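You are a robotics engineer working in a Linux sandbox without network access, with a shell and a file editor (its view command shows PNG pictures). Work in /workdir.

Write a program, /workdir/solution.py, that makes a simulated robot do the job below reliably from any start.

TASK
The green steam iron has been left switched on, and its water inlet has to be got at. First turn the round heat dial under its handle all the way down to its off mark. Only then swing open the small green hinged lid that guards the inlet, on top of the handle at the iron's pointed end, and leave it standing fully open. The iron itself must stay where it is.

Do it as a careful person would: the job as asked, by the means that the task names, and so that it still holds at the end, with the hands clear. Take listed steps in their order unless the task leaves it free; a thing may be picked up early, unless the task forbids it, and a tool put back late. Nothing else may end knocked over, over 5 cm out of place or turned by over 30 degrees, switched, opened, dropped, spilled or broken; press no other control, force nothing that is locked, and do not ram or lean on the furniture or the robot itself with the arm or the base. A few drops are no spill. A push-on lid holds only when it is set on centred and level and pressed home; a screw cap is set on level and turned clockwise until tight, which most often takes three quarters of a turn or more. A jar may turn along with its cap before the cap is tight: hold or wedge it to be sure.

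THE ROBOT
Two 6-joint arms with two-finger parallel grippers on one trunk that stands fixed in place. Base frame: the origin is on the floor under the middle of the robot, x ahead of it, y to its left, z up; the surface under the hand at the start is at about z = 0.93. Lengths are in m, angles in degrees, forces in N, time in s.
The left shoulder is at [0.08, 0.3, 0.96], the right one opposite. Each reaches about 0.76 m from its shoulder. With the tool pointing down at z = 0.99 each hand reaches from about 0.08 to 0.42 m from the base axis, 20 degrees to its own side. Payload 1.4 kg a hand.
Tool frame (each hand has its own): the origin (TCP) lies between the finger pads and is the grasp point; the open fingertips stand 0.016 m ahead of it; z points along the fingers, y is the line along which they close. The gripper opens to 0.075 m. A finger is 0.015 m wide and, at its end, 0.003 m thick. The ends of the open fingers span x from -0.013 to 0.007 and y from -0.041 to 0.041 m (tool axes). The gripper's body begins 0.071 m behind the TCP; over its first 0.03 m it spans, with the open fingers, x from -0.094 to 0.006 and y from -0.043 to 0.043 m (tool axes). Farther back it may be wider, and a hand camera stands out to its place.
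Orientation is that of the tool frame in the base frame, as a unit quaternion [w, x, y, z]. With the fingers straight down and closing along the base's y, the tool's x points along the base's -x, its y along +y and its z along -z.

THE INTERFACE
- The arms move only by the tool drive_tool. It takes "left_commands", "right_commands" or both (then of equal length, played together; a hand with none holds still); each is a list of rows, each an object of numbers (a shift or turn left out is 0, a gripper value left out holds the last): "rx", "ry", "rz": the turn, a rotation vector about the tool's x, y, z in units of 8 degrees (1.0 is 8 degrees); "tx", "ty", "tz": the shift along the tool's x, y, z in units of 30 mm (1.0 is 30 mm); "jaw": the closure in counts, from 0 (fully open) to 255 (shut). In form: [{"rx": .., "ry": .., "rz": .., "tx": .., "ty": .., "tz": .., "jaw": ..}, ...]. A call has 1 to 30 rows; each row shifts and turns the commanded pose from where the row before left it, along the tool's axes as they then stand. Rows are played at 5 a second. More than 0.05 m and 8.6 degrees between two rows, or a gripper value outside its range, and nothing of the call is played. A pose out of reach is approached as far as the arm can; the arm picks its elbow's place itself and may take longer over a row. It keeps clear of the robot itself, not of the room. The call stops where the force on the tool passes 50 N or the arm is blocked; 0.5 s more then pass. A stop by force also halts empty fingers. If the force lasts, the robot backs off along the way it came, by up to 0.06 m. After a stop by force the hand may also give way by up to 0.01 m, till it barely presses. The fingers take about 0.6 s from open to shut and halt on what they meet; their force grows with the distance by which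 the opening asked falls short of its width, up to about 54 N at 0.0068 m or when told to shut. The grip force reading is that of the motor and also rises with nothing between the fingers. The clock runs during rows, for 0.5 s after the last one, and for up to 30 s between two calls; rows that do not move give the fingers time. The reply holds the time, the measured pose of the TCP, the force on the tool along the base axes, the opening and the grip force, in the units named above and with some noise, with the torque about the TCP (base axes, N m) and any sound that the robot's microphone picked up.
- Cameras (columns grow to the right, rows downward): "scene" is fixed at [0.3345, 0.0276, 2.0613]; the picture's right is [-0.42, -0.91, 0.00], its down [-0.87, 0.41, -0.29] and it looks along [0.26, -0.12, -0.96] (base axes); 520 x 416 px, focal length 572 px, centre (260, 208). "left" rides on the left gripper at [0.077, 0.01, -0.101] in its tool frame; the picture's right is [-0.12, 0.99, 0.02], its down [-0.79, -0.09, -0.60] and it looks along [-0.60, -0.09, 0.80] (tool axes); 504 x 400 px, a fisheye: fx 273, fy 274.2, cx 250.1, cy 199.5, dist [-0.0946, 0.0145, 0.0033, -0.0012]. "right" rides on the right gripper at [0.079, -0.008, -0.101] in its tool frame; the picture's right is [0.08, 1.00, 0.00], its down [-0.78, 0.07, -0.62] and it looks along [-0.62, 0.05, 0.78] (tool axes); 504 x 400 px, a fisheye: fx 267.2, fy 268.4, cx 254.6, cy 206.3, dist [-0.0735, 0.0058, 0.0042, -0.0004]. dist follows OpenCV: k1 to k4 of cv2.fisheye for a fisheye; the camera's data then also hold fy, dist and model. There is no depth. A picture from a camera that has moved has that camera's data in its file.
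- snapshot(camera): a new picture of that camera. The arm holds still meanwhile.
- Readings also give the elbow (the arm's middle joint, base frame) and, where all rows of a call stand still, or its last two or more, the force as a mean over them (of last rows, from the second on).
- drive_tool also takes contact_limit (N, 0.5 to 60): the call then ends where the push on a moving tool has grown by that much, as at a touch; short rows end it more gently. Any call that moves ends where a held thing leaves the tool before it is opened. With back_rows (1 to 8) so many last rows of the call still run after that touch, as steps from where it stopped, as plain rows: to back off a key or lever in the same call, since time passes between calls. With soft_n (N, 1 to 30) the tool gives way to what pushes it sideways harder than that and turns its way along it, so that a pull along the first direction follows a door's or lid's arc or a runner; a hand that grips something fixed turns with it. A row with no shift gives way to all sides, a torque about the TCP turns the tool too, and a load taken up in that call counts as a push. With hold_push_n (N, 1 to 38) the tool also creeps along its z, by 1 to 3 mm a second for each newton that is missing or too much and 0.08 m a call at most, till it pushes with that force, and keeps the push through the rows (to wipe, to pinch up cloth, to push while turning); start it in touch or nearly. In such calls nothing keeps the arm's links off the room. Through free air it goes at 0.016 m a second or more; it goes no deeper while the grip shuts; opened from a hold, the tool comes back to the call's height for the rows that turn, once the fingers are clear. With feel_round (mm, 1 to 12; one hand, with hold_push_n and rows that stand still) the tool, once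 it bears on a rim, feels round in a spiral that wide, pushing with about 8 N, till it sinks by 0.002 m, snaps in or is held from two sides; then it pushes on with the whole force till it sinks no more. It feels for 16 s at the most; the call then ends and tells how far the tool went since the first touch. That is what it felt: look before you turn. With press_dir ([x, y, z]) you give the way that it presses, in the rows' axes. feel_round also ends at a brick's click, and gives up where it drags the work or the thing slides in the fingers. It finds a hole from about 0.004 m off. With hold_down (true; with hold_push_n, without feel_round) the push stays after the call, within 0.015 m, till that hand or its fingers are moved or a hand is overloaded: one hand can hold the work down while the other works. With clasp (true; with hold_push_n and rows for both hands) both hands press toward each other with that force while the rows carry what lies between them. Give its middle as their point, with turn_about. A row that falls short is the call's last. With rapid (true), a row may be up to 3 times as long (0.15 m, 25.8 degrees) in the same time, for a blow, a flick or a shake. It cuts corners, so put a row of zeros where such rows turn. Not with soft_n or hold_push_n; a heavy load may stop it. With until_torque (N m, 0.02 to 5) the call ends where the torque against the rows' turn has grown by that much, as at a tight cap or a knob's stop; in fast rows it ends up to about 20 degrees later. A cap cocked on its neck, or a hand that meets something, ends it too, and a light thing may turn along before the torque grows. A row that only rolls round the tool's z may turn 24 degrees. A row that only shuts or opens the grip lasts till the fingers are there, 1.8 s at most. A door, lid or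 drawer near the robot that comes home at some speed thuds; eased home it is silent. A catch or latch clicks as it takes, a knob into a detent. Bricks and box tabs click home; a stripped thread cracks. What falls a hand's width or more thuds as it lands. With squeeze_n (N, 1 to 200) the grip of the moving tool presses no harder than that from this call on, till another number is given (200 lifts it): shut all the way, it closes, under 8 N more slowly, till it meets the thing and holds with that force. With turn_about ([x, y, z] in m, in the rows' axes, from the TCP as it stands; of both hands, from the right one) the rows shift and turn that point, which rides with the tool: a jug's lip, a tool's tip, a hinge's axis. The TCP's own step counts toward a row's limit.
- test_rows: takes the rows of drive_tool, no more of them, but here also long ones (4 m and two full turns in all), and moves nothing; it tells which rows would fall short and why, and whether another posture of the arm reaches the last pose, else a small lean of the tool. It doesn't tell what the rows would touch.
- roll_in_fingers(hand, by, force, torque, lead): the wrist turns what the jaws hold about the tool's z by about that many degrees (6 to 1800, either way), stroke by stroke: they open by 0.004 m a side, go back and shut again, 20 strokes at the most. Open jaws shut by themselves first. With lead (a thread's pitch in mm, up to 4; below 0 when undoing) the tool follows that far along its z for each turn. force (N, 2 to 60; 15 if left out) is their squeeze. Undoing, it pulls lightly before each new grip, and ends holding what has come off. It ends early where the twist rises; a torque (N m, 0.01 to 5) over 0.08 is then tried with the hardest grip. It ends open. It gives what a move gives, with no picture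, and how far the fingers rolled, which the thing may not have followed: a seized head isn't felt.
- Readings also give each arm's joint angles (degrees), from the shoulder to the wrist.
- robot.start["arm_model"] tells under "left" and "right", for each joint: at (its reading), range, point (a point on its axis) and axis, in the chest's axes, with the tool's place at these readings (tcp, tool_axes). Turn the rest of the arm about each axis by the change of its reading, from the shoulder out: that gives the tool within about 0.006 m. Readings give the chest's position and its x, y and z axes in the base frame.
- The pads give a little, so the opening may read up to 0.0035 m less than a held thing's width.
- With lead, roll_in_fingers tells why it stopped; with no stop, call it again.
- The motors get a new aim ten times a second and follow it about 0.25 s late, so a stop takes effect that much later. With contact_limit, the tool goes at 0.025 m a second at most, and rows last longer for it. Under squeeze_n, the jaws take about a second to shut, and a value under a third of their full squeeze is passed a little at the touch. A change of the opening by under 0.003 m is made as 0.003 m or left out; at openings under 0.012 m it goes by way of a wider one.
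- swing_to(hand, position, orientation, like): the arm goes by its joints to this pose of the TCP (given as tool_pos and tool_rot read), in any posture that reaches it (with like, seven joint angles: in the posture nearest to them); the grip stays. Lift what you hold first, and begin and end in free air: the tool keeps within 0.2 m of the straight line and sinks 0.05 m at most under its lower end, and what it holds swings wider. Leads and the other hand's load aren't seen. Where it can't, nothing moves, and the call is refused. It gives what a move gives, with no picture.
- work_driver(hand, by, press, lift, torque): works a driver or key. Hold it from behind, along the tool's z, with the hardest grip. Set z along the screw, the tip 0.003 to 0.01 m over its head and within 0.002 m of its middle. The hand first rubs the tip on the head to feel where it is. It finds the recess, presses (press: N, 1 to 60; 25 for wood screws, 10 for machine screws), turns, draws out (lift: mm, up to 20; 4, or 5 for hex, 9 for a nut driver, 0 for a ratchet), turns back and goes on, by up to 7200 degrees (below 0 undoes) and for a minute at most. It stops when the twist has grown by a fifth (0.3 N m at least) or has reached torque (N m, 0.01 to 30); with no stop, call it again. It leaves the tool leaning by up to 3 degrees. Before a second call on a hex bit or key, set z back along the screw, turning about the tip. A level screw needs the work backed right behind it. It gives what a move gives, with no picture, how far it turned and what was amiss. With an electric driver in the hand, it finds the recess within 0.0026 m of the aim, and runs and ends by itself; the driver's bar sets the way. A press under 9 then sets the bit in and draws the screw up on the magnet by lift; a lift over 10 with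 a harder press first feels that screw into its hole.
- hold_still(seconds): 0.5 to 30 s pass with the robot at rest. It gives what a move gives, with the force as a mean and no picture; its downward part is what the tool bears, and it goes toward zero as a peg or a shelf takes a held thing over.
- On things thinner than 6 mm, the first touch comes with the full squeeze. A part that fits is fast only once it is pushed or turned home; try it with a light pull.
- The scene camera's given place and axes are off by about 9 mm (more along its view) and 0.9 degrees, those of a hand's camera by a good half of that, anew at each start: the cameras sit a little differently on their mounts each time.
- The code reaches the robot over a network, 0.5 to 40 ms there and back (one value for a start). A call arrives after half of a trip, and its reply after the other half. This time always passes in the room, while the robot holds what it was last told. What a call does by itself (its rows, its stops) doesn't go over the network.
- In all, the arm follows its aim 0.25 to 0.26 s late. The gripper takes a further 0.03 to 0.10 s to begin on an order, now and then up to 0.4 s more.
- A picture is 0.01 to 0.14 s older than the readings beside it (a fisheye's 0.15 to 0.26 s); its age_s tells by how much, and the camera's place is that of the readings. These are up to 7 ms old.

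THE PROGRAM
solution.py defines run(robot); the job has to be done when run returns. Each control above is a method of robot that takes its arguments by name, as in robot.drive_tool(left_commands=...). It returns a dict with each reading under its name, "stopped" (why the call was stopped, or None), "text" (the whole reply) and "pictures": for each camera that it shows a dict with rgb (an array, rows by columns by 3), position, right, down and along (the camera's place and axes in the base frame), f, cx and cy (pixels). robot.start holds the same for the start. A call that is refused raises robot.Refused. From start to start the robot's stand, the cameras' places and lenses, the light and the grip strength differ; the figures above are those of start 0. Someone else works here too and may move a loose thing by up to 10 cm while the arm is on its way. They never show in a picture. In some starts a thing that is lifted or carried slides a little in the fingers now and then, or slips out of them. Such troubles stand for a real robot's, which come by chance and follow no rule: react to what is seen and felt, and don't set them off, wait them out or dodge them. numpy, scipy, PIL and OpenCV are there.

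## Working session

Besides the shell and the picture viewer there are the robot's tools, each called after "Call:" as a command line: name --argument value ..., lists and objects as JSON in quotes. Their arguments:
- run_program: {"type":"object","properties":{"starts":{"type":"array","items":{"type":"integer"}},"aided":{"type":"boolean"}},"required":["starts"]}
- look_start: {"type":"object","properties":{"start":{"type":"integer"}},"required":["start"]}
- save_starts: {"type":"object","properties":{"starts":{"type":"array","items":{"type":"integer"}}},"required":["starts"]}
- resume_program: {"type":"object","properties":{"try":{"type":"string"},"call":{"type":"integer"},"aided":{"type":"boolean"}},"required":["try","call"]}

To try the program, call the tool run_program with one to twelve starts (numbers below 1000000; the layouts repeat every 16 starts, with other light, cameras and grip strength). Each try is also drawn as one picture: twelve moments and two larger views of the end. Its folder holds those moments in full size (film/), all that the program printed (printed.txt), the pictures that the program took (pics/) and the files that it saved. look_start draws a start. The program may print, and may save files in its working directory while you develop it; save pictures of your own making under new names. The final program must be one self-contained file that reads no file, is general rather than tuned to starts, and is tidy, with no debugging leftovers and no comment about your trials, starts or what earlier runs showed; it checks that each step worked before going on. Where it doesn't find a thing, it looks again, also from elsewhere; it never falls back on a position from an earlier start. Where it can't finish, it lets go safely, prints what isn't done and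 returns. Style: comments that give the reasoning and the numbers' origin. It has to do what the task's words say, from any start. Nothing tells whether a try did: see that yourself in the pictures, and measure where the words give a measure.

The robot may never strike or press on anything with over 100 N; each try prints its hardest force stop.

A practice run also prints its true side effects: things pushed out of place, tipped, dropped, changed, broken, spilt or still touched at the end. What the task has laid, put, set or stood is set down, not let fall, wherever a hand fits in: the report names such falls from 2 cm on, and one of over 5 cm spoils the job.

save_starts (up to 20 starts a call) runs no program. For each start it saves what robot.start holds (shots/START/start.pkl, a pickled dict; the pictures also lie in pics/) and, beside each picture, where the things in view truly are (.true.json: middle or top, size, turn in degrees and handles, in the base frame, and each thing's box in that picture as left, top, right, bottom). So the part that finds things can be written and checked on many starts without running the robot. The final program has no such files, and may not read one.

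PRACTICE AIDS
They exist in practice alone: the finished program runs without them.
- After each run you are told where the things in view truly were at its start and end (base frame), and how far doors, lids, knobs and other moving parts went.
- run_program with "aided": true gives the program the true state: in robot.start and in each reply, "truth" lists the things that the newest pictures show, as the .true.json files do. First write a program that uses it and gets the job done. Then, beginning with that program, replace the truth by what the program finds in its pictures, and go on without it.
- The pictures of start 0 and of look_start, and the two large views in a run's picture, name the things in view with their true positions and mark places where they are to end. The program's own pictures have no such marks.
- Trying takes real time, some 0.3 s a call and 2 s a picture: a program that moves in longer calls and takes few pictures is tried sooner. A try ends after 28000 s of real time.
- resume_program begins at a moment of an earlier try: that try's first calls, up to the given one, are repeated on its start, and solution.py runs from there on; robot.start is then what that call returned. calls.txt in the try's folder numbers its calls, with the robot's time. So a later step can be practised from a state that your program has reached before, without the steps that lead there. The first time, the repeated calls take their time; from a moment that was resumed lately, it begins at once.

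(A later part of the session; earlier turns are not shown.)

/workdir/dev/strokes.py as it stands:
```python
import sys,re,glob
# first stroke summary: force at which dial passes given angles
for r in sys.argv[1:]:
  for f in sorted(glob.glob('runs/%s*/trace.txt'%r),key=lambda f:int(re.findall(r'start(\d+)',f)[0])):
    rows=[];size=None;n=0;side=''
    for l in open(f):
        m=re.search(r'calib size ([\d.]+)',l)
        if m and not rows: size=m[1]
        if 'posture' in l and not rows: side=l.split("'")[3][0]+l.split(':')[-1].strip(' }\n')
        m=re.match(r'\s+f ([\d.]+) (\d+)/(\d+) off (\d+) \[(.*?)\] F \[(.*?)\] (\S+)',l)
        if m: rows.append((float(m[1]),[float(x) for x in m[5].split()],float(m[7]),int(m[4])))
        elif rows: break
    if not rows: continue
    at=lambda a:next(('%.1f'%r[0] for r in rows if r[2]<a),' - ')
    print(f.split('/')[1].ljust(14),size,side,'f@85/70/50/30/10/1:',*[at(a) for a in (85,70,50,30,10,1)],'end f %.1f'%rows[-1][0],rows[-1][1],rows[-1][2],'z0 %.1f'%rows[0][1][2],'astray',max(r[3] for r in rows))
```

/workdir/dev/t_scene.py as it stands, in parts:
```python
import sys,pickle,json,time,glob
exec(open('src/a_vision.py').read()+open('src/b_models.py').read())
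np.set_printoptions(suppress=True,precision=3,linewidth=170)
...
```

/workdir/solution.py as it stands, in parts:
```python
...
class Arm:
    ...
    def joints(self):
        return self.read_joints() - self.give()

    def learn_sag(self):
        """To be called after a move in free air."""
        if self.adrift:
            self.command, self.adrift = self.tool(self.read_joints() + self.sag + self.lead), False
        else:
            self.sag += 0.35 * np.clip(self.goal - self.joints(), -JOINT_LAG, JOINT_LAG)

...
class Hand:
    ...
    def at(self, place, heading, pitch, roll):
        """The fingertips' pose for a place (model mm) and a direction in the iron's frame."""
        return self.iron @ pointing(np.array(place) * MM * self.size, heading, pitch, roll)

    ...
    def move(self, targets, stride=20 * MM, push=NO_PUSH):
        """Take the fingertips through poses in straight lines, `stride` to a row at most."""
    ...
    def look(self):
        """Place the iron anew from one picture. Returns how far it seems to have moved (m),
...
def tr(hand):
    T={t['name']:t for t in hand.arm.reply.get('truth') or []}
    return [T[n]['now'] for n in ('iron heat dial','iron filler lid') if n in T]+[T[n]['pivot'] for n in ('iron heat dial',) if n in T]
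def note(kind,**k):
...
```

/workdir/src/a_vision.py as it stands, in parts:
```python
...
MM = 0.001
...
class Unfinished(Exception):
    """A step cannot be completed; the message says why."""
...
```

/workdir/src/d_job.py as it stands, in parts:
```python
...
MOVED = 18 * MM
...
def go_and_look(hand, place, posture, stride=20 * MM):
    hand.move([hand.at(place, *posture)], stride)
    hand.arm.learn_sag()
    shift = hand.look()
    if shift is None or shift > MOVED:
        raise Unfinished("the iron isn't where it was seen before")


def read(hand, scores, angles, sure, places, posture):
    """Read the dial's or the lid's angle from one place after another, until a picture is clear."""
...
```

```bash
cd /workdir && cat src/d_job.py dev/hook.py dev/b.sh dev/sum.sh
```

```text
# ---------------------------------------------------------------------------
# Getting to the iron
# ---------------------------------------------------------------------------

# Places are mm in the iron's frame, where the robot is on the side of negative y. A posture is
# the heading, pitch and roll of the fingers there. At a roll of 90 they lie flat, their straight
# edge and the camera towards the iron's heel.
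FLAT = 90
# The tallest thing on the table, a jug, reaches 0.09 m over the dial, and the scene picture alone
# gives the dial's height only to 0.1 m.
TRAVEL_HEIGHT = 0.24
LOOKOUTS = [(0, -190, 170), (-50, -170, 150), (50, -210, 160)]
# Looks at an iron that stands still agree to 5 mm, or to 10 mm if the arm is loaded in one of them.
MOVED = 18 * MM


def raise_hand(hand, work_height):
    """Lift the hand straight up off its starting place, which may be below the table's edge."""
    if hand.raised is not None:
        return
    arm, tips = hand.arm, hand.tips(hand.arm.goal)[:3, 3]
    heading = arm.goal[0] * arm.axes[0, 2] / DEG
    pitch, path = 90, [arm.goal]
    for z in np.linspace(tips[2], max(work_height + TRAVEL_HEIGHT, tips[2] + 0.06), 7)[1:]:
        # The wrist cannot point straight down from high up, so the fingers tip outwards.
        for pitch in range(pitch - 5, -30, -5):
            joints, miss = hand.joints_for(pointing((*tips[:2], z), heading, pitch, 0), path[-1])
            if miss < 3 * MM:
                break
        path.append(joints)
    hand.swing(path[1:])
    hand.raised = path[-1]


def lookout(hand, number=0):
    return hand.viewpoint(LOOKOUTS[number], hand.outwards(), 42, 0)


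def survey(hand):
    """Find the iron with the hand's camera, and measure it from places that differ in distance,
    bearing and roll, which is what parts its size from the errors of the joints."""
    # The iron may be nearer or farther, lower or higher than thought, and the hand rolled a little.
    guesses = [pose((0, y * MM, z * MM), (0, tilt * DEG, 0))
               for y in (0, -35, 35, -70, 70) for z in (0, -45, 45, -90, 90) for tilt in (0, -4, 4)]
    for number in range(len(LOOKOUTS)):
        hand.swing([lookout(hand, number)])
        hand.arm.learn_sag()
        sighting = (hand.mount is not None or hand.find_fingers()) and hand.sight(guesses, 90)
        if sighting:
            break
    else:
        raise Unfinished("the hand's camera doesn't find the iron")
    sightings, out = [sighting], hand.outwards()
    hand.calibrate(sightings)
    side = np.sign(out - 90)
    for place, turned in (((-40 * side, -135, 100), (out - 12 * side, 40, 0)),
                          ((40 * side, -140, 110), (out, 32, FLAT / 2)),
                          (DIAL_VIEWS[0], (np.clip(out, 80, 100), 23, FLAT))):
        hand.move([hand.tips(hand.viewpoint(place, *turned))])
        hand.arm.learn_sag()
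        sighting = hand.sight([pose((0, y * MM, 0)) for y in (0, -15, 15)], 40)
        if not sighting or hand.calibrate(sightings + [sighting]) > 4:
            raise Unfinished("the iron isn't where it was seen before")
        sightings.append(sighting)


def go_and_look(hand, place, posture, stride=20 * MM):
    hand.move([hand.at(place, *posture)], stride)
    hand.arm.learn_sag()
    shift = hand.look()
    if shift is None or shift > MOVED:
        raise Unfinished("the iron isn't where it was seen before")


def read(hand, scores, angles, sure, places, posture):
    """Read the dial's or the lid's angle from one place after another, until a picture is clear."""
    for place in places:
        go_and_look(hand, place, posture)
        score = scores(hand.view, hand.placed, angles)
        note("read", angle=angles[score.argmax()], score=score.max(), truth=tr(hand)[:2])
        if score.max() > sure:
            return angles[score.argmax()]
    raise Unfinished("no picture shows clearly how it stands")


def slid(hand, stood):
    """How far the iron is seen to have slid on the table since it stood at the given pose."""
    return np.linalg.norm(difference(stood, hand.iron)[:2])


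def stroke(hand, posture, path, stop_from, push, rise, least, most):
    """Push the fingertips along a path (a point to each mm) until they stand at a stop, which is
    expected from the point `stop_from` on. Returns whether they met it.

    The arm is too soft to do that by position alone, so a force is added, which push(force, point
    number) turns into a vector. It grows by up to `rise` N a step, to `most` N, while the tips lag,
    and halves when they run ahead. At the stop they stall under `least` N or more, or only creep
    on under 2 N more than the way there has needed."""
    def progress():
        distances = np.linalg.norm(path - hand.where(), axis=1)
        return distances.argmin(), distances.min()

    (here, _), force, needed, stalls, stood = progress(), 0, least, 0, hand.iron
    for _ in range(60):
        before, goal = here, min(here + 4, len(path) - 1)
        hand.move([hand.at(path[goal], *posture)], 2 * MM, push(force, goal))
        hand.look()
        here, astray = progress()
        note("step", hand=hand, force=force, here=here, n=len(path), astray=astray, slid=difference(stood, hand.iron)[:3] / MM)
        if astray > 10 or here == len(path) - 1:
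            return False    # slipped off
        if before < stop_from:
            needed = max(needed, force)
        stalls = stalls + 1 if here <= before and force >= (least if here >= stop_from else most) else 0
        # To the camera, the arm's unread give looks like sliding of up to 0.4 mm for each newton.
        sliding = slid(hand, stood) > (4 + 0.4 * np.linalg.norm(hand.arm.push)) * MM
        if stalls == 2 or force > needed + 2 or sliding:
            return here >= stop_from
        lag = goal - here
        force = force / 2 if lag < -3 else np.clip(force + rise * lag / 4, 0, most)
    return False


def bring_to_stop(hand, posture, way_left, push):
    """Look, push and look again, a little harder each time, until a part stands at its stop.
    Pictures give its angle to 2 degrees as a rule and to 5 at worst. So it is there when that is
    seen and the stop was felt, or when it is nearly seen and a further push has changed nothing."""
    stood, before, felt_stop = hand.iron, np.inf, True
    for attempt in range(6):
        left = way_left(hand, posture)
        if (left <= 2 and felt_stop) or max(left, before) <= 5:
            return
        if slid(hand, stood) > MOVED:
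            raise Hopeless("the iron slides away sooner than its part gives")
        if attempt < 5:
            before, felt_stop = left, push(hand, posture, max(left, 0), attempt)
    raise Unfinished(f"it still stands {left:.0f} degrees from its stop")


# ---------------------------------------------------------------------------
# The two steps
# ---------------------------------------------------------------------------

DIAL_VIEWS = [(35, -70, 60), (45, -110, 90), (25, -60, 35), (60, -80, 45)]
# Steeper than 25 degrees the fingers would meet the handle, flatter than 18 their wedge would lie
# on the rim; beyond these headings the gripper or the camera would meet the handle's posts.
DIAL_POSTURES = [(heading, pitch, FLAT) for pitch in (23, 21, 19) for heading in (95, 101, 86, 78, 70)]
DIAL_SPAN = [(-24, 12, 7), (5, -26, 7)]


def dial_setting(hand, posture):
    # Both ribs together score about 0.28, one alone at most 0.15.
    return read(hand, dial_scores, np.arange(-12, DIAL_RANGE + 12), 0.22, DIAL_VIEWS, posture)


def push_rib(hand, posture, setting, attempt):
    """The dial is too flat, and too close under the handle, to be gripped and turned. So the shut
    fingers are set on its face behind a rib, and push that clockwise, round the heel's side."""
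    radius, behind, height = 27, 17, DIAL_TOP + 3    # the tips' middle trails the rib by 17 degrees
    rib = max(angle for angle in RIBS_AT_OFF + min(setting, DIAL_RANGE) if angle <= 300)
    angles = np.arange(rib + behind + 17, RIBS_AT_OFF[1] + behind - 20, -1 / radius / DEG) * DEG
    spokes = np.c_[np.cos(angles), np.sin(angles), 0 * angles]
    path = radius * spokes + (0, 0, height)

    def push(force, number):
        # Pressing down harder than along keeps the tips from riding over the rib, and the iron
        # from sliding. Rolling on the rib draws them inwards, so they are steered back.
        steer = 0.3 * (radius - np.linalg.norm(hand.where()[:2]))
        press = min(7 + 3 * attempt + force, 16)
        return force * np.cross(spokes[number], (0, 0, 1)) + steer * spokes[number] - (0, 0, press)

    try:
        # Come in from the pointed end's side: the cord may hang over the handle further back.
        hand.move([hand.at((35, -55, 25), *posture), hand.at((24, -30, 19), *posture)], 10 * MM)
        go_and_look(hand, path[0] + (0, 0, 10), posture, 6 * MM)
        hand.move([hand.at(path[0] - (0, 0, 2), *posture)], 3 * MM)
        hand.move([hand.at(path[0], *posture)], 3 * MM, push(0, 0) * (0, 0, 1))
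        # An easy dial goes along with the tips before they touch the rib, and is at its stop sooner.
        return stroke(hand, posture, path, (setting - 20) * DEG * radius, push, 1, min(4 * attempt, 12), 15)
    finally:
        # Let off where the tips stand and lift them, so that they don't drag the dial back.
        x, y, _ = hand.where()
        hand.move([hand.at((x, y, height), *posture)], 3 * MM)
        hand.move([hand.at((x, y - 2, 17), *posture)], 3 * MM)
        hand.move([hand.at((x + 15, -45, 20), *posture), hand.at((25, -65, 30), *posture)], 8 * MM)


LID_VIEWS = [(120, -65, 55), (120, -95, 75), (115, -50, 40), (110, -70, 95)]
# Nearly level, so that the wedge fits under the lid, and from the heel's side, which keeps the
# gripper away from whatever stands beyond the iron's point.
LID_POSTURES = [(heading, pitch, FLAT) for pitch in (15, 9) for heading in (70, 78, 62, 86, 95)]
LID_SPAN = [(146, 0, 25), (115, 2, 75)]


def lid_way_left(hand, posture):
    # The right opening scores about 0.7, the others below 0.45.
    opening = read(hand, lid_scores, np.arange(-4, LID_RANGE + 10), 0.5, LID_VIEWS, posture)
    hand.shape = iron_shape(opening)
    return LID_RANGE - opening


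def push_lid(hand, posture, left, attempt):
    """Slide the fingers' straight edge up the iron's nose, under the lid's lip, and swing it up."""
    # The edge is 6 mm from the tips' middle. Seen from the hinge it stands at the lid's opening
    # less 48 degrees; it moves in from the lip as the gap widens.
    centre, below = HINGE + (6, -3, 0), 48
    angles = np.arange(max(LID_RANGE - left - below - 20, -28), LID_RANGE - below + 18, 1 / 31 / DEG)
    radius, angles = np.interp(angles, (-28, 0), (39, 31)), angles * DEG
    path = centre + np.c_[radius * np.cos(angles), 0 * angles, radius * np.sin(angles)]
    ways = np.c_[-np.sin(angles + 12 * DEG), 0 * angles, np.cos(angles + 12 * DEG)]
    try:
        hand.move([hand.at((146, -45, 36), *posture)], 12 * MM)
        go_and_look(hand, (147, -4, 33), posture, 8 * MM)
        # Rather too low than too high: the nose guides the edge up into the gap.
        aim = np.array([142, -4, 26.0])
        for _ in range(3):
            hand.move([hand.at(aim, *posture)], 3 * MM)
            note("step", hand=hand)
            if hand.where()[2] < 30:
                break
            aim[2] -= 4
        hand.move([hand.at(aim - (6, 0, -1), *posture), hand.at(path[0], *posture)], 3 * MM)
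        return stroke(hand, posture, path, len(path) - 21, lambda force, number: force * ways[number],
                      0.5, attempt, 5 + attempt)
    finally:
        # Leave along the hinge's axis, which can neither shut nor strain the lid.
        x, y, z = hand.where()
        hand.move([hand.at((x + 2, y, z), *posture)], 3 * MM)
        hand.move([hand.at((x + 6, -55, z), *posture)], 8 * MM)


# ---------------------------------------------------------------------------
# The job
# ---------------------------------------------------------------------------

def posture_for(hand, postures, span):
    """The first of the postures in which the hand gets to these places, with some reach to spare."""
    for posture in postures:
        reached = [hand.reaching(hand.at(place, *posture)) for place in span]
        if all(miss < 0.5 * MM and joints[2] > LEAST_ELBOW + 12 * DEG for joints, miss in reached):
            return posture
    return None


class Job:
    def __init__(self, robot):
        self.robot = robot
        self.hands = [Hand(Arm(robot, side)) for side in ("right", "left")]
        self.busy = None        # the hand that is out at the iron

    def views(self):
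        """The scene camera's picture; then the hands' own, all round from up near the trunk; then
        the scene camera's again, in case an arm was in its way."""
        yield take_view(self.robot, "scene")
        for hand in self.hands:
            raise_hand(hand, WORK_HEIGHTS[-2])
            to_own_side = np.sign(hand.arm.pivots[0, 1]) * hand.arm.axes[0, 2]
            around = []
            for heading in (-25, 25, 75):
                hand.swing([np.r_[heading * DEG * to_own_side, hand.raised[1:]]])
                around.append(hand.picture())
            hand.swing([hand.raised])
            yield from around
        yield take_view(self.robot, "scene")

    def find_iron(self):
        for view in self.views():
            placed = spot_iron(view)
            if placed is not None:
                break
        else:
            raise Unfinished("no camera shows the iron")
        for hand in self.hands:
            hand.iron = view.frame @ resized(placed, hand.size)
        lid = apply(self.hands[0].iron, HINGE * MM)
        self.hands.sort(key=lambda hand: np.linalg.norm(hand.arm.pivots[0] - lid))

    def withdraw(self):
        """Take the busy hand up and back to the trunk."""
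        hand, self.busy = self.busy, None
        if hand is not None and hand.raised is not None:
            hand.swing([lookout(hand), hand.raised])

    def hand_for(self, postures, span):
        """Bring out a hand that reaches. Only its own survey tells that for sure."""
        if self.busy is not None and posture_for(self.busy, postures, span):
            return self.busy
        self.withdraw()
        self.find_iron()
        for hand in self.hands:
            if np.linalg.norm(hand.iron[:3, 3] - hand.arm.pivots[0]) < 0.85:
                self.busy = hand
                raise_hand(hand, hand.iron[2, 3])
                survey(hand)
                if posture_for(hand, postures, span):
                    return hand
                self.withdraw()
        raise Unfinished("neither arm reaches it")

    def carry_out(self, way_left, push, postures, span):
        """Do a step; after a mishap, draw back and start from a new search for the iron."""
        for tries_left in (2, 1, 0):
            try:
                hand = self.hand_for(postures, span)
                note("posture", side=hand.arm.side, posture=posture_for(hand, postures, span))
                return bring_to_stop(hand, posture_for(hand, postures, span), way_left, push)
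            except Unfinished as trouble:
                note("TROUBLE", why=str(trouble))
                if isinstance(trouble, Hopeless) or not tries_left:
                    raise
                self.withdraw()


def run(robot):
    job, undone = Job(robot), "The dial isn't off, so the lid was left alone"
    try:
        job.carry_out(dial_setting, push_rib, DIAL_POSTURES, DIAL_SPAN)
        undone = "The dial is off, but the lid isn't fully open"
        job.carry_out(lid_way_left, push_lid, LID_POSTURES, LID_SPAN)
        print("The dial is off and the lid stands fully open.")
    except (Unfinished, robot.Refused) as trouble:
        print(f"{undone}: {trouble}.")
    try:
        job.withdraw()
    except (Unfinished, robot.Refused) as trouble:
        print(f"The hand isn't drawn right back: {trouble}.")

import pickle as _pk, traceback as _tb
np.set_printoptions(suppress=True,precision=1,linewidth=200)
_N=[0]; _STATE={}
_TR=open('trace.txt','w')
def _p(*a,**k): print(*a,**k,file=_TR,flush=True)
def _draw(view,placed,hand,name):
    rgb=(cv2.cvtColor(view.lab,cv2.COLOR_Lab2BGR).clip(0,1)**0.8*255).astype(np.uint8)
    im=cv2.resize(rgb,None,fx=2,fy=2,interpolation=cv2.INTER_CUBIC)
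    o=hand.shape.outline(view,placed)
    if len(o):
        off,w=view.nearest_edges(o,3)
        for p,f,ww in zip(o.pixel,off,w): cv2.circle(im,tuple(int(round(v)) for v in p*2+.5),1,(255,0,0) if ww<.3 else (0,255,0) if abs(f)<1 else (0,0,255),-1)
    cv2.imwrite(name,im)
def tr(hand):
    T={t['name']:t for t in hand.arm.reply.get('truth') or []}
    return [T[n]['now'] for n in ('iron heat dial','iron filler lid') if n in T]+[T[n]['pivot'] for n in ('iron heat dial',) if n in T]
def note(kind,**k):
    h=k.get('hand')
    if kind=='spot': return
    if kind=='TROUBLE': print(kind,k)
    if kind=='sight':
        _N[0]+=1; _draw(k['view'],k['placed'],h,'fit%02d.jpg'%_N[0])
        tip=apply(inverse(resized(k['placed'],h.size))@inverse(h.mount),TIP)/MM/h.size
        _STATE['share']=k['share']; _STATE['quiet']=any(f.name=='stroke' for f in _tb.extract_stack())
        if not _STATE['quiet']: _p('  [s%d c%d %.2f]'%(_N[0],_STATE['robot'].n,k['share']),tip,end=' ')
        _STATE['robot'].log.append(('sight',_N[0],dict(placed=k['placed'],size=h.size,mount=h.mount,iron=h.iron,offsets=h.offsets,side=h.arm.side,goal=h.arm.goal,lead=h.arm.lead.copy(),command=h.arm.command,share=k['share'],push=h.arm.push,joints=h.arm.read_joints(),truth=h.arm.reply.get('truth'))))
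    elif kind=='calibrate': _p('  calib size %.3f'%h.size,'off',h.offsets/DEG,'iron',h.iron[:3,3]/MM,'hd %.1f'%(heading_of(h.iron)/DEG),'tilt',h.iron[2,:2]/DEG,'misfit',k['misfit'])
    elif kind=='step': _p('   ',*(['f %.1f %d/%d off %.0f'%(k['force'],k['here'],k['n'],k['astray'])] if 'force' in k else []),h.where(),'F',h.arm.reading('wrist_force')@h.iron[:3,:3],*tr(h),*(['slid',k['slid'],'%.2f'%_STATE['share']] if 'slid' in k else []))
    elif kind=='look': _STATE['quiet'] or _p('step',k['step'][:3]/MM,'%.1f'%(k['step'][5]/DEG))
    else: _p(' ',kind,{a:(np.round(b,3).tolist() if isinstance(b,(float,np.ndarray,np.floating)) else b) for a,b in k.items() if a!='hand'})
class _Rec:
    def __init__(s,r): s.r=r; s.start=r.start; s.Refused=r.Refused; s.log=[]; s.n=0; s.truth=None
    def __getattr__(s,name):
        def f(**k):
            out=getattr(s.r,name)(**k); s.n+=1; s.log.append((name,k,out))
            if out.get('stopped'): _p('  STOPPED',s.n,out['stopped'])
            for l in out['text'].split('\n'):
                if name=='drive_tool' and not l.startswith(('left_','right_','t:','chest','stops so far','left joints','right joints')): _p('  TEXT',s.n,l)
            if out.get('truth') and out.get('pictures'):
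                T={t['name']:t for t in out['truth']}; s.truth=T
                pass
            return out
        return f
_run=run
def run(robot):
    r=_Rec(robot); _STATE['robot']=r
    try: _run(r)
    except Exception: print(_tb.format_exc())
    finally: _pk.dump(dict(start=r.start,log=r.log),open('log.pkl','wb'))
#!/bin/bash
# b.sh exp.py [RUN SIGHT]
cd /workdir
if [ -n "$2" ]; then python3 dev/mkresume.py $2 $3 > dev/_restore.py; else echo > dev/_restore.py; fi
cat src/*.py dev/_restore.py $1 dev/hook.py > solution.py
#!/bin/bash
cd /workdir
python dev/strokes.py $1 | cut -c1-125 | while read l; do d=${l%% *}; echo "$l | reads $(grep -c 'read {' runs/$d/trace.txt) txt $(grep -c 'TEXT\|STOPPED' runs/$d/trace.txt) minshare $(grep -o '\[s[0-9]* c[0-9]* [0-9.]*' runs/$d/trace.txt | awk '{print $3}' | sort | head -1)"; done | sed 's#f@85/70/50/30/10/1:#f#'
```

```bash
cd /workdir && python3 - <<'E'
import re
p='src/a_vision.py'; s=open(p).read()
doc='''"""Turn a steam iron's heat dial down to off, then swing its filler lid fully open.

The scene camera finds the iron roughly. The arms' readings are off by more than the dial's ribs
are high, so from there on a hand goes by its own camera: it matches the outline of a model of the
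iron to each picture, and so learns the iron's place and size and the errors of its own joints.
The shut fingers then push the dial round by one of its ribs, and lift the lid by its lip. Each
part is pushed until its stop is felt, and is checked in a picture before the job goes on.
"""

'''
if not s.startswith('"""'): s=doc+s
open(p,'w').write(s)
p='src/d_job.py'; s=open(p).read()
s=s.replace('''        # Pressing down harder than along keeps the tips from riding over the rib, and the iron
        # from sliding. Rolling on the rib draws them inwards, so they are steered back.
''','''        # Pressing down harder than along keeps the tips from riding over the rib, and the iron
        # from sliding; over 16 N the robot would take the arm for blocked. Rolling on the rib
        # draws the tips inwards, so they are steered back.
''')
s=s.replace('''        go_and_look(hand, (147, -4, 33), posture, 8 * MM)
''','''        hand.move([hand.at((147, -4, 33), *posture)], 8 * MM)
        hand.arm.learn_sag()
        # So little of the iron shows from here that the look may fail; then the last one stands.
        if (hand.look() or 0) > MOVED:
            raise Unfinished("the iron isn't where it was seen before")
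''')
open(p,'w').write(s)
E
cat > dev/final.sh <<'E'
#!/bin/bash
cd /workdir
python3 - <<'P'
import glob,re
s="\n".join(open(f).read().rstrip("\n")+"\n\n" for f in sorted(glob.glob('src/*.py')))
s="".join(l for l in s.splitlines(True) if not re.match(r'\s*note\(',l)).rstrip("\n")+"\n"
open('solution.py','w').write(s)
P
python3 -m py_compile solution.py && wc -l solution.py && grep -n 'note(\|truth\|tr(' solution.py
E
chmod +x dev/final.sh; dev/final.sh; python3 -m pyflakes solution.py 2>&1 | head; awk 'length>115{print FILENAME": "FNR": "length}' solution.py; grep -n -B3 -A3 '^# An arm\|^# Getting to' solution.py
```

```text
1121 solution.py
python3.13: No module named pyflakes
solution.py: 462: 117
solution.py: 522: 116
solution.py: 725: 120
477-
478-
479-# ---------------------------------------------------------------------------
480:# An arm
481-# ---------------------------------------------------------------------------
482-
483-JOINTS = [0, 1, 3, 4, 5, 6]     # the readings list seven joints; the third is a dummy
--
794-
795-
796-# ---------------------------------------------------------------------------
797:# Getting to the iron
798-# ---------------------------------------------------------------------------
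799-
800-# Places are mm in the iron's frame, where the robot is on the side of negative y. A posture is
```

Call:
run_program --starts '[1008,1009,1010,1011,1012,1013,1014,1015,1016,1017,1018,1019]' --aided false

```text
start 1008: the program ran to its end; ended at 116 s after 97 calls; force stops 0; side effects: none; picture: runs/030_start1008/film.png
truly, at the start (base frame, m): iron heat dial middle [0.679, -0.029, 0.996], turned to 90.0 degrees (shut 0.0, open 270.0); iron filler lid middle [0.668, -0.138, 1.041], turned to 15.0 degrees (shut 0.0, open 85.0); measuring jug middle [0.442, -0.413, 1.007], turned -46.0 degrees; mobile phone middle [0.562, 0.667, 0.935], turned -82.0 degrees; iron spray button middle [0.672, -0.098, 1.054], slid to -0.0 (shut 0.0, open 0.005); iron steam button middle [0.675, -0.069, 1.06], slid to -0.0 (shut 0.0, open 0.005)
truly, at the end (base frame, m): iron heat dial middle [0.679, -0.03, 0.996], turned to 0.0 degrees (shut 0.0, open 270.0); iron filler lid middle [0.669, -0.13, 1.064], turned to 85.0 degrees (shut 0.0, open 85.0); measuring jug middle [0.442, -0.413, 1.007], turned -46.0 degrees; mobile phone middle [0.562, 0.667, 0.935], turned -82.0 degrees
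truly, parts that move: iron heat dial turns from 0 (shut) to 270 (open) degrees: 90 at the start, -0 to 90 on the way, 0 at the end; iron filler lid turns from 0 (shut) to 85 (open) degrees: 15 at the start, 14.8 to 85 on the way, 85 at the end; iron spray button slides from 0 (shut) to 5 (open) mm: -0 at the start, -0 to -0 on the way, -0 at the end; iron steam button slides from 0 (shut) to 5 (open) mm: -0 at the start, -0 to -0 on the way, -0 at the end
The dial is off and the lid stands fully open.

start 1009: the program ran to its end; ended at 120 s after 99 calls; force stops 0; side effects: none; picture: runs/030_start1009/film.png
truly, at the start (base frame, m): iron heat dial middle [0.682, 0.048, 0.913], turned to 90.0 degrees (shut 0.0, open 270.0); iron filler lid middle [0.67, -0.052, 0.954], turned to 15.0 degrees (shut 0.0, open 85.0); steam iron middle [0.68, 0.031, 0.913], turned -96.0 degrees; flap pocket middle [0.791, -0.321, 0.857], its own corners [[0.711, -0.146, 0.854], [0.604, -0.274, 0.854], [0.834, -0.482, 0.856], [0.957, -0.333, 0.857]], 100% lying open; iron spray button middle [0.675, -0.015, 0.965], slid to -0.0 (shut 0.0, open 0.004); iron steam button middle [0.678, 0.012, 0.971], slid to -0.0 (shut 0.0, open 0.004); mobile phone middle [0.571, 0.675, 0.857], turned -68.0 degrees
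truly, at the end (base frame, m): iron heat dial middle [0.682, 0.047, 0.913], turned to 0.0 degrees (shut 0.0, open 270.0); iron filler lid middle [0.671, -0.045, 0.975], turned to 85.0 degrees (shut 0.0, open 85.0); steam iron middle [0.68, 0.031, 0.913], turned -96.0 degrees; iron steam button middle [0.678, 0.012, 0.971], slid to -0.0 (shut 0.0, open 0.004); mobile phone middle [0.571, 0.675, 0.857], turned -68.0 degrees; iron spray button middle [0.675, -0.015, 0.965], slid to -0.0 (shut 0.0, open 0.004)
truly, parts that move: iron heat dial turns from 0 (shut) to 270 (open) degrees: 90 at the start, -0 to 90 on the way, 0 at the end; iron filler lid turns from 0 (shut) to 85 (open) degrees: 15 at the start, 14.8 to 85 on the way, 85 at the end; iron spray button slides from 0 (shut) to 4 (open) mm: -0 at the start, -0 to -0 on the way, -0 at the end; iron steam button slides from 0 (shut) to 4 (open) mm: -0 at the start, -0 to -0 on the way, -0 at the end
The dial is off and the lid stands fully open.

start 1010: the program ran to its end; ended at 112 s after 90 calls; force stops 0; side effects: none; picture: runs/030_start1010/film.png
truly, at the start (base frame, m): iron heat dial middle [0.715, -0.021, 0.971], turned to 90.0 degrees (shut 0.0, open 270.0); iron filler lid middle [0.712, -0.127, 1.015], turned to 15.0 degrees (shut 0.0, open 85.0); measuring jug middle [0.515, -0.431, 0.982], turned 137.0 degrees; mobile phone middle [0.474, 0.621, 0.912], turned -88.0 degrees
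truly, at the end (base frame, m): iron heat dial middle [0.715, -0.021, 0.971], turned to 0.0 degrees (shut 0.0, open 270.0); iron filler lid middle [0.713, -0.12, 1.037], turned to 85.0 degrees (shut 0.0, open 85.0); mobile phone middle [0.474, 0.621, 0.912], turned -88.0 degrees; measuring jug middle [0.515, -0.431, 0.982], turned 137.0 degrees
truly, parts that move: iron heat dial turns from 0 (shut) to 270 (open) degrees: 90 at the start, -0 to 90 on the way, 0 at the end; iron filler lid turns from 0 (shut) to 85 (open) degrees: 15 at the start, 14.9 to 85 on the way, 85 at the end; iron steam button slides from 0 (shut) to 5 (open) mm: -0 at the start, -0 to -0 on the way, -0 at the end; iron spray button slides from 0 (shut) to 5 (open) mm: -0 at the start, -0 to -0 on the way, -0 at the end
The dial is off and the lid stands fully open.

start 1011: the program ran to its end; ended at 133 s after 110 calls; force stops 0; side effects: none; picture: runs/030_start1011/film.png
truly, at the start (base frame, m): iron heat dial middle [0.682, -0.014, 0.965], turned to 90.0 degrees (shut 0.0, open 270.0); iron filler lid middle [0.679, -0.12, 1.009], turned to 15.0 degrees (shut 0.0, open 85.0); measuring jug middle [0.468, -0.415, 0.976], turned 32.0 degrees
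truly, at the end (base frame, m): iron heat dial middle [0.683, -0.014, 0.965], turned to 0.0 degrees (shut 0.0, open 270.0); iron filler lid middle [0.679, -0.112, 1.031], turned to 85.0 degrees (shut 0.0, open 85.0); measuring jug middle [0.468, -0.415, 0.976], turned 32.0 degrees
truly, parts that move: iron heat dial turns from 0 (shut) to 270 (open) degrees: 90 at the start, -0 to 90 on the way, 0 at the end; iron filler lid turns from 0 (shut) to 85 (open) degrees: 15 at the start, 14.8 to 85 on the way, 85 at the end; iron steam button slides from 0 (shut) to 5 (open) mm: -0 at the start, -0 to -0 on the way, -0 at the end; iron spray button slides from 0 (shut) to 5 (open) mm: -0 at the start, -0 to -0 on the way, -0 at the end
The dial is off and the lid stands fully open.

start 1012: the program ran to its end; ended at 116 s after 95 calls; force stops 0; side effects: none; picture: runs/030_start1012/film.png
truly, at the start (base frame, m): iron heat dial middle [0.652, 0.044, 0.879], turned to 90.0 degrees (shut 0.0, open 270.0); iron filler lid middle [0.656, -0.053, 0.92], turned to 15.0 degrees (shut 0.0, open 85.0); measuring jug middle [0.497, -0.381, 0.89], turned 75.0 degrees; mobile phone middle [0.418, 0.604, 0.825], turned -59.0 degrees; steam iron middle [0.653, 0.028, 0.88], turned -88.0 degrees; iron cord middle [0.778, 0.29, 0.856]; iron steam button middle [0.653, 0.009, 0.936], slid to -0.0 (shut 0.0, open 0.004); iron spray button middle [0.654, -0.017, 0.931], slid to -0.0 (shut 0.0, open 0.004); lining piece middle [0.797, 0.43, 0.822], its own corners [[0.645, 0.53, 0.822], [0.672, 0.308, 0.822], [0.94, 0.339, 0.824], [0.915, 0.555, 0.822]], 96% lying open
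truly, at the end (base frame, m): iron heat dial middle [0.653, 0.044, 0.879], turned to 0.0 degrees (shut 0.0, open 270.0); iron filler lid middle [0.656, -0.046, 0.94], turned to 85.0 degrees (shut 0.0, open 85.0); measuring jug middle [0.497, -0.381, 0.89], turned 75.0 degrees; mobile phone middle [0.418, 0.604, 0.825], turned -59.0 degrees; steam iron middle [0.653, 0.028, 0.88], turned -88.0 degrees; iron cord middle [0.779, 0.292, 0.856]; iron steam button middle [0.654, 0.009, 0.936], slid to -0.0 (shut 0.0, open 0.004); iron spray button middle [0.655, -0.017, 0.931], slid to -0.0 (shut 0.0, open 0.004); lining piece middle [0.797, 0.43, 0.822], its own corners [[0.645, 0.529, 0.822], [0.673, 0.309, 0.822], [0.939, 0.339, 0.825], [0.914, 0.555, 0.822]], 96% lying open
truly, parts that move: iron heat dial turns from 0 (shut) to 270 (open) degrees: 90 at the start, -0 to 90 on the way, 0 at the end; iron filler lid turns from 0 (shut) to 85 (open) degrees: 15 at the start, 14.8 to 85 on the way, 85 at the end; iron steam button slides from 0 (shut) to 4 (open) mm: -0 at the start, -0 to -0 on the way, -0 at the end; iron spray button slides from 0 (shut) to 4 (open) mm: -0 at the start, -0 to -0 on the way, -0 at the end
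The dial is off and the lid stands fully open.

start 1013: the program ran to its end; ended at 183 s after 165 calls; force stops 0; side effects: none; picture: runs/030_start1013/film.png
truly, at the start (base frame, m): iron heat dial middle [0.7, 0.062, 0.893], turned to 90.0 degrees (shut 0.0, open 270.0); iron filler lid middle [0.707, -0.036, 0.934], turned to 15.0 degrees (shut 0.0, open 85.0); measuring jug middle [0.53, -0.356, 0.903], turned 21.0 degrees; steam iron middle [0.701, 0.046, 0.893], turned -86.0 degrees; mobile phone middle [0.46, 0.695, 0.838], turned -82.0 degrees; iron steam button middle [0.703, 0.027, 0.95], slid to -0.0 (shut 0.0, open 0.004); iron cord middle [0.821, 0.306, 0.868]; iron spray button middle [0.705, 0.0, 0.945], slid to -0.0 (shut 0.0, open 0.004)
truly, at the end (base frame, m): iron heat dial middle [0.701, 0.062, 0.893], turned to 0.0 degrees (shut 0.0, open 270.0); iron filler lid middle [0.707, -0.029, 0.954], turned to 85.0 degrees (shut 0.0, open 85.0); measuring jug middle [0.53, -0.356, 0.903], turned 21.0 degrees; steam iron middle [0.701, 0.046, 0.893], turned -86.0 degrees; mobile phone middle [0.46, 0.695, 0.838], turned -82.0 degrees; iron steam button middle [0.703, 0.027, 0.95], slid to -0.0 (shut 0.0, open 0.004); iron cord middle [0.819, 0.307, 0.87]; iron spray button middle [0.705, 0.0, 0.945], slid to -0.0 (shut 0.0, open 0.004)
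truly, parts that move: iron heat dial turns from 0 (shut) to 270 (open) degrees: 90 at the start, -0 to 90 on the way, 0 at the end; iron filler lid turns from 0 (shut) to 85 (open) degrees: 15 at the start, 14.6 to 85 on the way, 85 at the end; iron steam button slides from 0 (shut) to 4 (open) mm: -0 at the start, -0 to -0 on the way, -0 at the end; iron spray button slides from 0 (shut) to 4 (open) mm: -0 at the start, -0 to -0 on the way, -0 at the end
The dial is off and the lid stands fully open.

start 1014: the program ran to its end; ended at 132 s after 107 calls; force stops 0; side effects: none; picture: runs/030_start1014/film.png
truly, at the start (base frame, m): iron heat dial middle [0.677, -0.048, 0.987], turned to 90.0 degrees (shut 0.0, open 270.0); iron filler lid middle [0.673, -0.156, 1.031], turned to 15.0 degrees (shut 0.0, open 85.0); measuring jug middle [0.457, -0.495, 0.998], turned 163.0 degrees; mobile phone middle [0.495, 0.59, 0.927], turned -132.0 degrees
truly, at the end (base frame, m): iron heat dial middle [0.677, -0.049, 0.987], turned to 0.0 degrees (shut 0.0, open 270.0); iron filler lid middle [0.673, -0.148, 1.054], turned to 85.0 degrees (shut 0.0, open 85.0); mobile phone middle [0.495, 0.59, 0.927], turned -132.0 degrees; measuring jug middle [0.457, -0.495, 0.998], turned 163.0 degrees
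truly, parts that move: iron heat dial turns from 0 (shut) to 270 (open) degrees: 90 at the start, 0 to 90 on the way, 0 at the end; iron filler lid turns from 0 (shut) to 85 (open) degrees: 15 at the start, 14.8 to 85 on the way, 85 at the end; iron steam button slides from 0 (shut) to 5 (open) mm: -0 at the start, -0 to -0 on the way, -0 at the end; iron spray button slides from 0 (shut) to 5 (open) mm: -0 at the start, -0 to -0 on the way, -0 at the end
The dial is off and the lid stands fully open.

start 1015: the program ran to its end; ended at 121 s after 99 calls; force stops 0; side effects: none; picture: runs/030_start1015/film.png
truly, at the start (base frame, m): iron heat dial middle [0.202, -0.835, 1.012], turned to 90.0 degrees (shut 0.0, open 270.0); iron filler lid middle [0.092, -0.841, 1.058], turned to 15.0 degrees (shut 0.0, open 85.0)
truly, at the end (base frame, m): iron heat dial middle [0.201, -0.835, 1.012], turned to 0.0 degrees (shut 0.0, open 270.0); iron filler lid middle [0.1, -0.841, 1.08], turned to 85.0 degrees (shut 0.0, open 85.0)
truly, parts that move: iron heat dial turns from 0 (shut) to 270 (open) degrees: 90 at the start, -0 to 90 on the way, 0 at the end; iron filler lid turns from 0 (shut) to 85 (open) degrees: 15 at the start, 14.8 to 85 on the way, 85 at the end; iron steam button slides from 0 (shut) to 5 (open) mm: -0 at the start, -0 to -0 on the way, -0 at the end; iron spray button slides from 0 (shut) to 5 (open) mm: -0 at the start, -0 to -0 on the way, -0 at the end
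The dial is off and the lid stands fully open.

start 1016: the program ran to its end; ended at 123 s after 98 calls; force stops 0; side effects: none; picture: runs/030_start1016/film.png
truly, at the start (base frame, m): iron heat dial middle [0.697, -0.048, 0.966], turned to 90.0 degrees (shut 0.0, open 270.0); iron filler lid middle [0.685, -0.154, 1.01], turned to 15.0 degrees (shut 0.0, open 85.0)
truly, at the end (base frame, m): iron heat dial middle [0.697, -0.048, 0.966], turned to 0.0 degrees (shut 0.0, open 270.0); iron filler lid middle [0.686, -0.146, 1.032], turned to 85.0 degrees (shut 0.0, open 85.0)
truly, parts that move: iron heat dial turns from 0 (shut) to 270 (open) degrees: 90 at the start, -0 to 90 on the way, 0 at the end; iron filler lid turns from 0 (shut) to 85 (open) degrees: 15 at the start, 14.8 to 85 on the way, 85 at the end; iron steam button slides from 0 (shut) to 5 (open) mm: -0 at the start, -0 to -0 on the way, -0 at the end; iron spray button slides from 0 (shut) to 5 (open) mm: -0 at the start, -0 to -0 on the way, -0 at the end
The dial is off and the lid stands fully open.

start 1017: the program ran to its end; ended at 149 s after 115 calls; force stops 0; side effects: none; picture: runs/030_start1017/film.png
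truly, at the start (base frame, m): iron heat dial middle [0.722, 0.036, 0.886], turned to 90.0 degrees (shut 0.0, open 270.0); iron filler lid middle [0.719, -0.062, 0.926], turned to 15.0 degrees (shut 0.0, open 85.0); measuring jug middle [0.548, -0.244, 0.896], turned 61.0 degrees; mobile phone middle [0.548, 0.602, 0.832], turned -125.0 degrees; steam iron middle [0.722, 0.02, 0.886], turned -92.0 degrees; iron cord middle [0.838, 0.286, 0.865]; iron steam button middle [0.721, 0.001, 0.943], slid to -0.0 (shut 0.0, open 0.004)
truly, at the end (base frame, m): iron heat dial middle [0.723, 0.035, 0.886], turned to 0.0 degrees (shut 0.0, open 270.0); iron filler lid middle [0.719, -0.055, 0.946], turned to 85.0 degrees (shut 0.0, open 85.0); measuring jug middle [0.548, -0.244, 0.896], turned 61.0 degrees; mobile phone middle [0.548, 0.602, 0.832], turned -125.0 degrees
truly, parts that move: iron heat dial turns from 0 (shut) to 270 (open) degrees: 90 at the start, -0 to 90 on the way, 0 at the end; iron filler lid turns from 0 (shut) to 85 (open) degrees: 15 at the start, 14.8 to 85 on the way, 85 at the end; iron steam button slides from 0 (shut) to 4 (open) mm: -0 at the start, -0 to -0 on the way, -0 at the end; iron spray button slides from 0 (shut) to 4 (open) mm: -0 at the start, -0 to -0 on the way, -0 at the end
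The dial is off and the lid stands fully open.

start 1018: the program ran to its end; ended at 113 s after 95 calls; force stops 0; side effects: none; picture: runs/030_start1018/film.png
truly, at the start (base frame, m): iron heat dial middle [0.718, -0.054, 0.912], turned to 90.0 degrees (shut 0.0, open 270.0); iron filler lid middle [0.708, -0.153, 0.953], turned to 15.0 degrees (shut 0.0, open 85.0); measuring jug middle [0.521, -0.308, 0.922], turned 132.0 degrees; mobile phone middle [0.61, 0.605, 0.856], turned -104.0 degrees
truly, at the end (base frame, m): iron heat dial middle [0.718, -0.054, 0.912], turned to 0.0 degrees (shut 0.0, open 270.0); iron filler lid middle [0.709, -0.146, 0.973], turned to 85.0 degrees (shut 0.0, open 85.0); measuring jug middle [0.521, -0.308, 0.922], turned 132.0 degrees; mobile phone middle [0.61, 0.605, 0.856], turned -104.0 degrees
truly, parts that move: iron heat dial turns from 0 (shut) to 270 (open) degrees: 90 at the start, -0 to 90 on the way, 0 at the end; iron filler lid turns from 0 (shut) to 85 (open) degrees: 15 at the start, 14.8 to 85 on the way, 85 at the end; iron steam button slides from 0 (shut) to 4 (open) mm: -0 at the start, -0 to -0 on the way, -0 at the end; iron spray button slides from 0 (shut) to 4 (open) mm: -0 at the start, -0 to -0 on the way, -0 at the end
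The dial is off and the lid stands fully open.

start 1019: the program ran to its end; ended at 127 s after 100 calls; force stops 0; side effects: none; picture: runs/030_start1019/film.png
truly, at the start (base frame, m): iron heat dial middle [0.7, 0.047, 0.996], turned to 90.0 degrees (shut 0.0, open 270.0); iron filler lid middle [0.703, -0.062, 1.041], turned to 15.0 degrees (shut 0.0, open 85.0); measuring jug middle [0.521, -0.344, 1.008], turned 60.0 degrees
truly, at the end (base frame, m): iron heat dial middle [0.701, 0.047, 0.996], turned to 0.0 degrees (shut 0.0, open 270.0); iron filler lid middle [0.703, -0.054, 1.064], turned to 85.0 degrees (shut 0.0, open 85.0); measuring jug middle [0.521, -0.344, 1.008], turned 60.0 degrees
truly, parts that move: iron heat dial turns from 0 (shut) to 270 (open) degrees: 90 at the start, -0 to 90 on the way, 0 at the end; iron filler lid turns from 0 (shut) to 85 (open) degrees: 15 at the start, 14.8 to 85 on the way, 85 at the end; iron steam button slides from 0 (shut) to 5 (open) mm: -0 at the start, -0 to -0 on the way, -0 at the end; iron spray button slides from 0 (shut) to 5 (open) mm: -0 at the start, -0 to -0 on the way, -0 at the end
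The dial is off and the lid stands fully open.
```

View /workdir/runs/030_start1013/film.png

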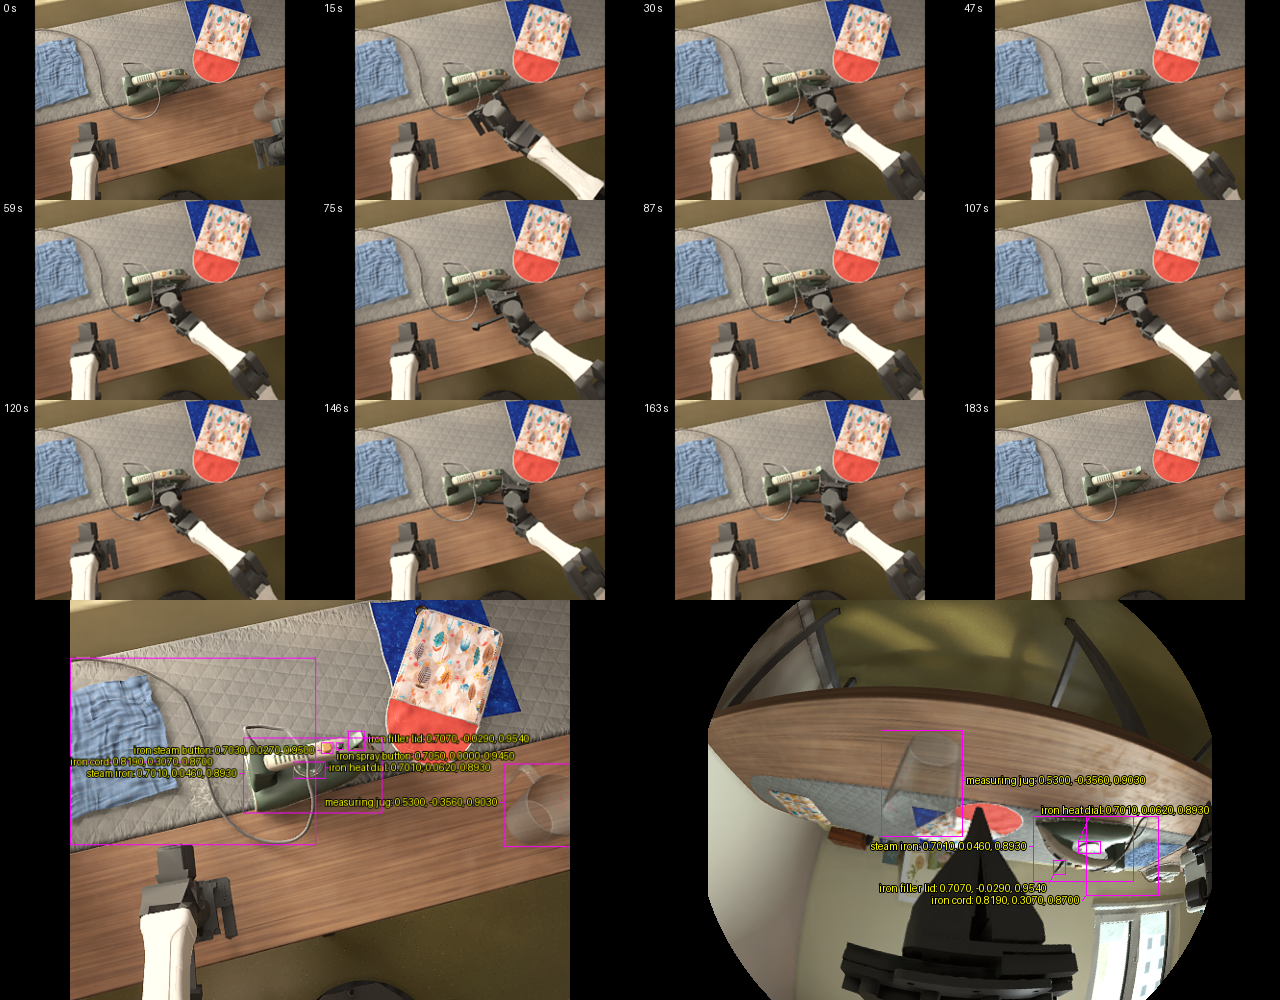

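```bash
cd /workdir && ls runs/030_start1013 && head -5 runs/030_start1013/calls.txt | cut -c1-300; wc -l runs/030_start1013/calls.txt; ls runs/030_start1013/pics | wc -l; ls runs/030_start1013/pics | grep png | tr '\n' ' '
```

```text
calls.txt
film
film.png
pics
printed.txt
solution.py
1 0.1 s snapshot
2 8.2 s drive_tool
3 13.2 s drive_tool
4 14.7 s drive_tool
5 14.7 s snapshot
165 runs/030_start1013/calls.txt
152
000_left.png 000_right.png 000_scene.png 001_scene.png 007_right.png 009_right.png 010_right.png 012_right.png 015_right.png 017_right.png 019_right.png 023_right.png 028_right.png 030_right.png 032_right.png 035_right.png 037_right.png 039_right.png 042_right.png 044_right.png 046_right.png 049_right.png 051_right.png 053_right.png 055_right.png 058_right.png 060_right.png 062_right.png 064_right.png 067_right.png 069_right.png 076_right.png 079_right.png 084_right.png 087_right.png 089_right.png 091_right.png 093_right.png 096_right.png 098_right.png 100_right.png 102_right.png 105_right.png 107_right.png 109_right.png 111_right.png 114_right.png 116_right.png 118_right.png 120_right.png 123_right.png 125_right.png 127_right.png 129_right.png 132_right.png 134_right.png 136_right.png 138_right.png 140_right.png 146_right.png 149_right.png 152_right.png 157_right.png 159_right.png 161_right.png 163_right.png 166_right.png 168_right.png 170_right.png 172_right.png 174_right.png 177_right.png 179_right.png 181_right.png 183_right.png 188_right.png 
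```

```bash
cd /workdir && cp solution.py dev/clean_v1.py && cat src/*.py dev/hook.py > solution.py
```

```text
(no output)
```

Call:
run_program --starts '[1013]' --aided true

```text
start 1013: the program ran to its end; ended at 126 s after 107 calls; force stops 0; side effects: none; picture: runs/031_start1013/film.png
truly, at the start (base frame, m): iron heat dial middle [0.7, 0.062, 0.893], turned to 90.0 degrees (shut 0.0, open 270.0); iron filler lid middle [0.707, -0.036, 0.934], turned to 15.0 degrees (shut 0.0, open 85.0); measuring jug middle [0.53, -0.356, 0.903], turned 21.0 degrees; steam iron middle [0.701, 0.046, 0.893], turned -86.0 degrees; mobile phone middle [0.46, 0.695, 0.838], turned -82.0 degrees; iron steam button middle [0.703, 0.027, 0.95], slid to -0.0 (shut 0.0, open 0.004); iron cord middle [0.821, 0.306, 0.868]; iron spray button middle [0.705, 0.0, 0.945], slid to -0.0 (shut 0.0, open 0.004)
truly, at the end (base frame, m): iron heat dial middle [0.701, 0.062, 0.893], turned to 0.1 degrees (shut 0.0, open 270.0); iron filler lid middle [0.707, -0.029, 0.954], turned to 85.0 degrees (shut 0.0, open 85.0); measuring jug middle [0.53, -0.356, 0.903], turned 21.0 degrees; steam iron middle [0.701, 0.046, 0.893], turned -86.0 degrees; mobile phone middle [0.46, 0.695, 0.838], turned -82.0 degrees; iron steam button middle [0.703, 0.027, 0.95], slid to -0.0 (shut 0.0, open 0.004); iron cord middle [0.819, 0.307, 0.87]; iron spray button middle [0.705, 0.0, 0.945], slid to -0.0 (shut 0.0, open 0.004)
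truly, parts that move: iron heat dial turns from 0 (shut) to 270 (open) degrees: 90 at the start, -0 to 90 on the way, 0.1 at the end; iron filler lid turns from 0 (shut) to 85 (open) degrees: 15 at the start, 14.8 to 85 on the way, 85 at the end; iron steam button slides from 0 (shut) to 4 (open) mm: -0 at the start, -0 to -0 on the way, -0 at the end; iron spray button slides from 0 (shut) to 4 (open) mm: -0 at the start, -0 to -0 on the way, -0 at the end
The dial is off and the lid stands fully open.
```

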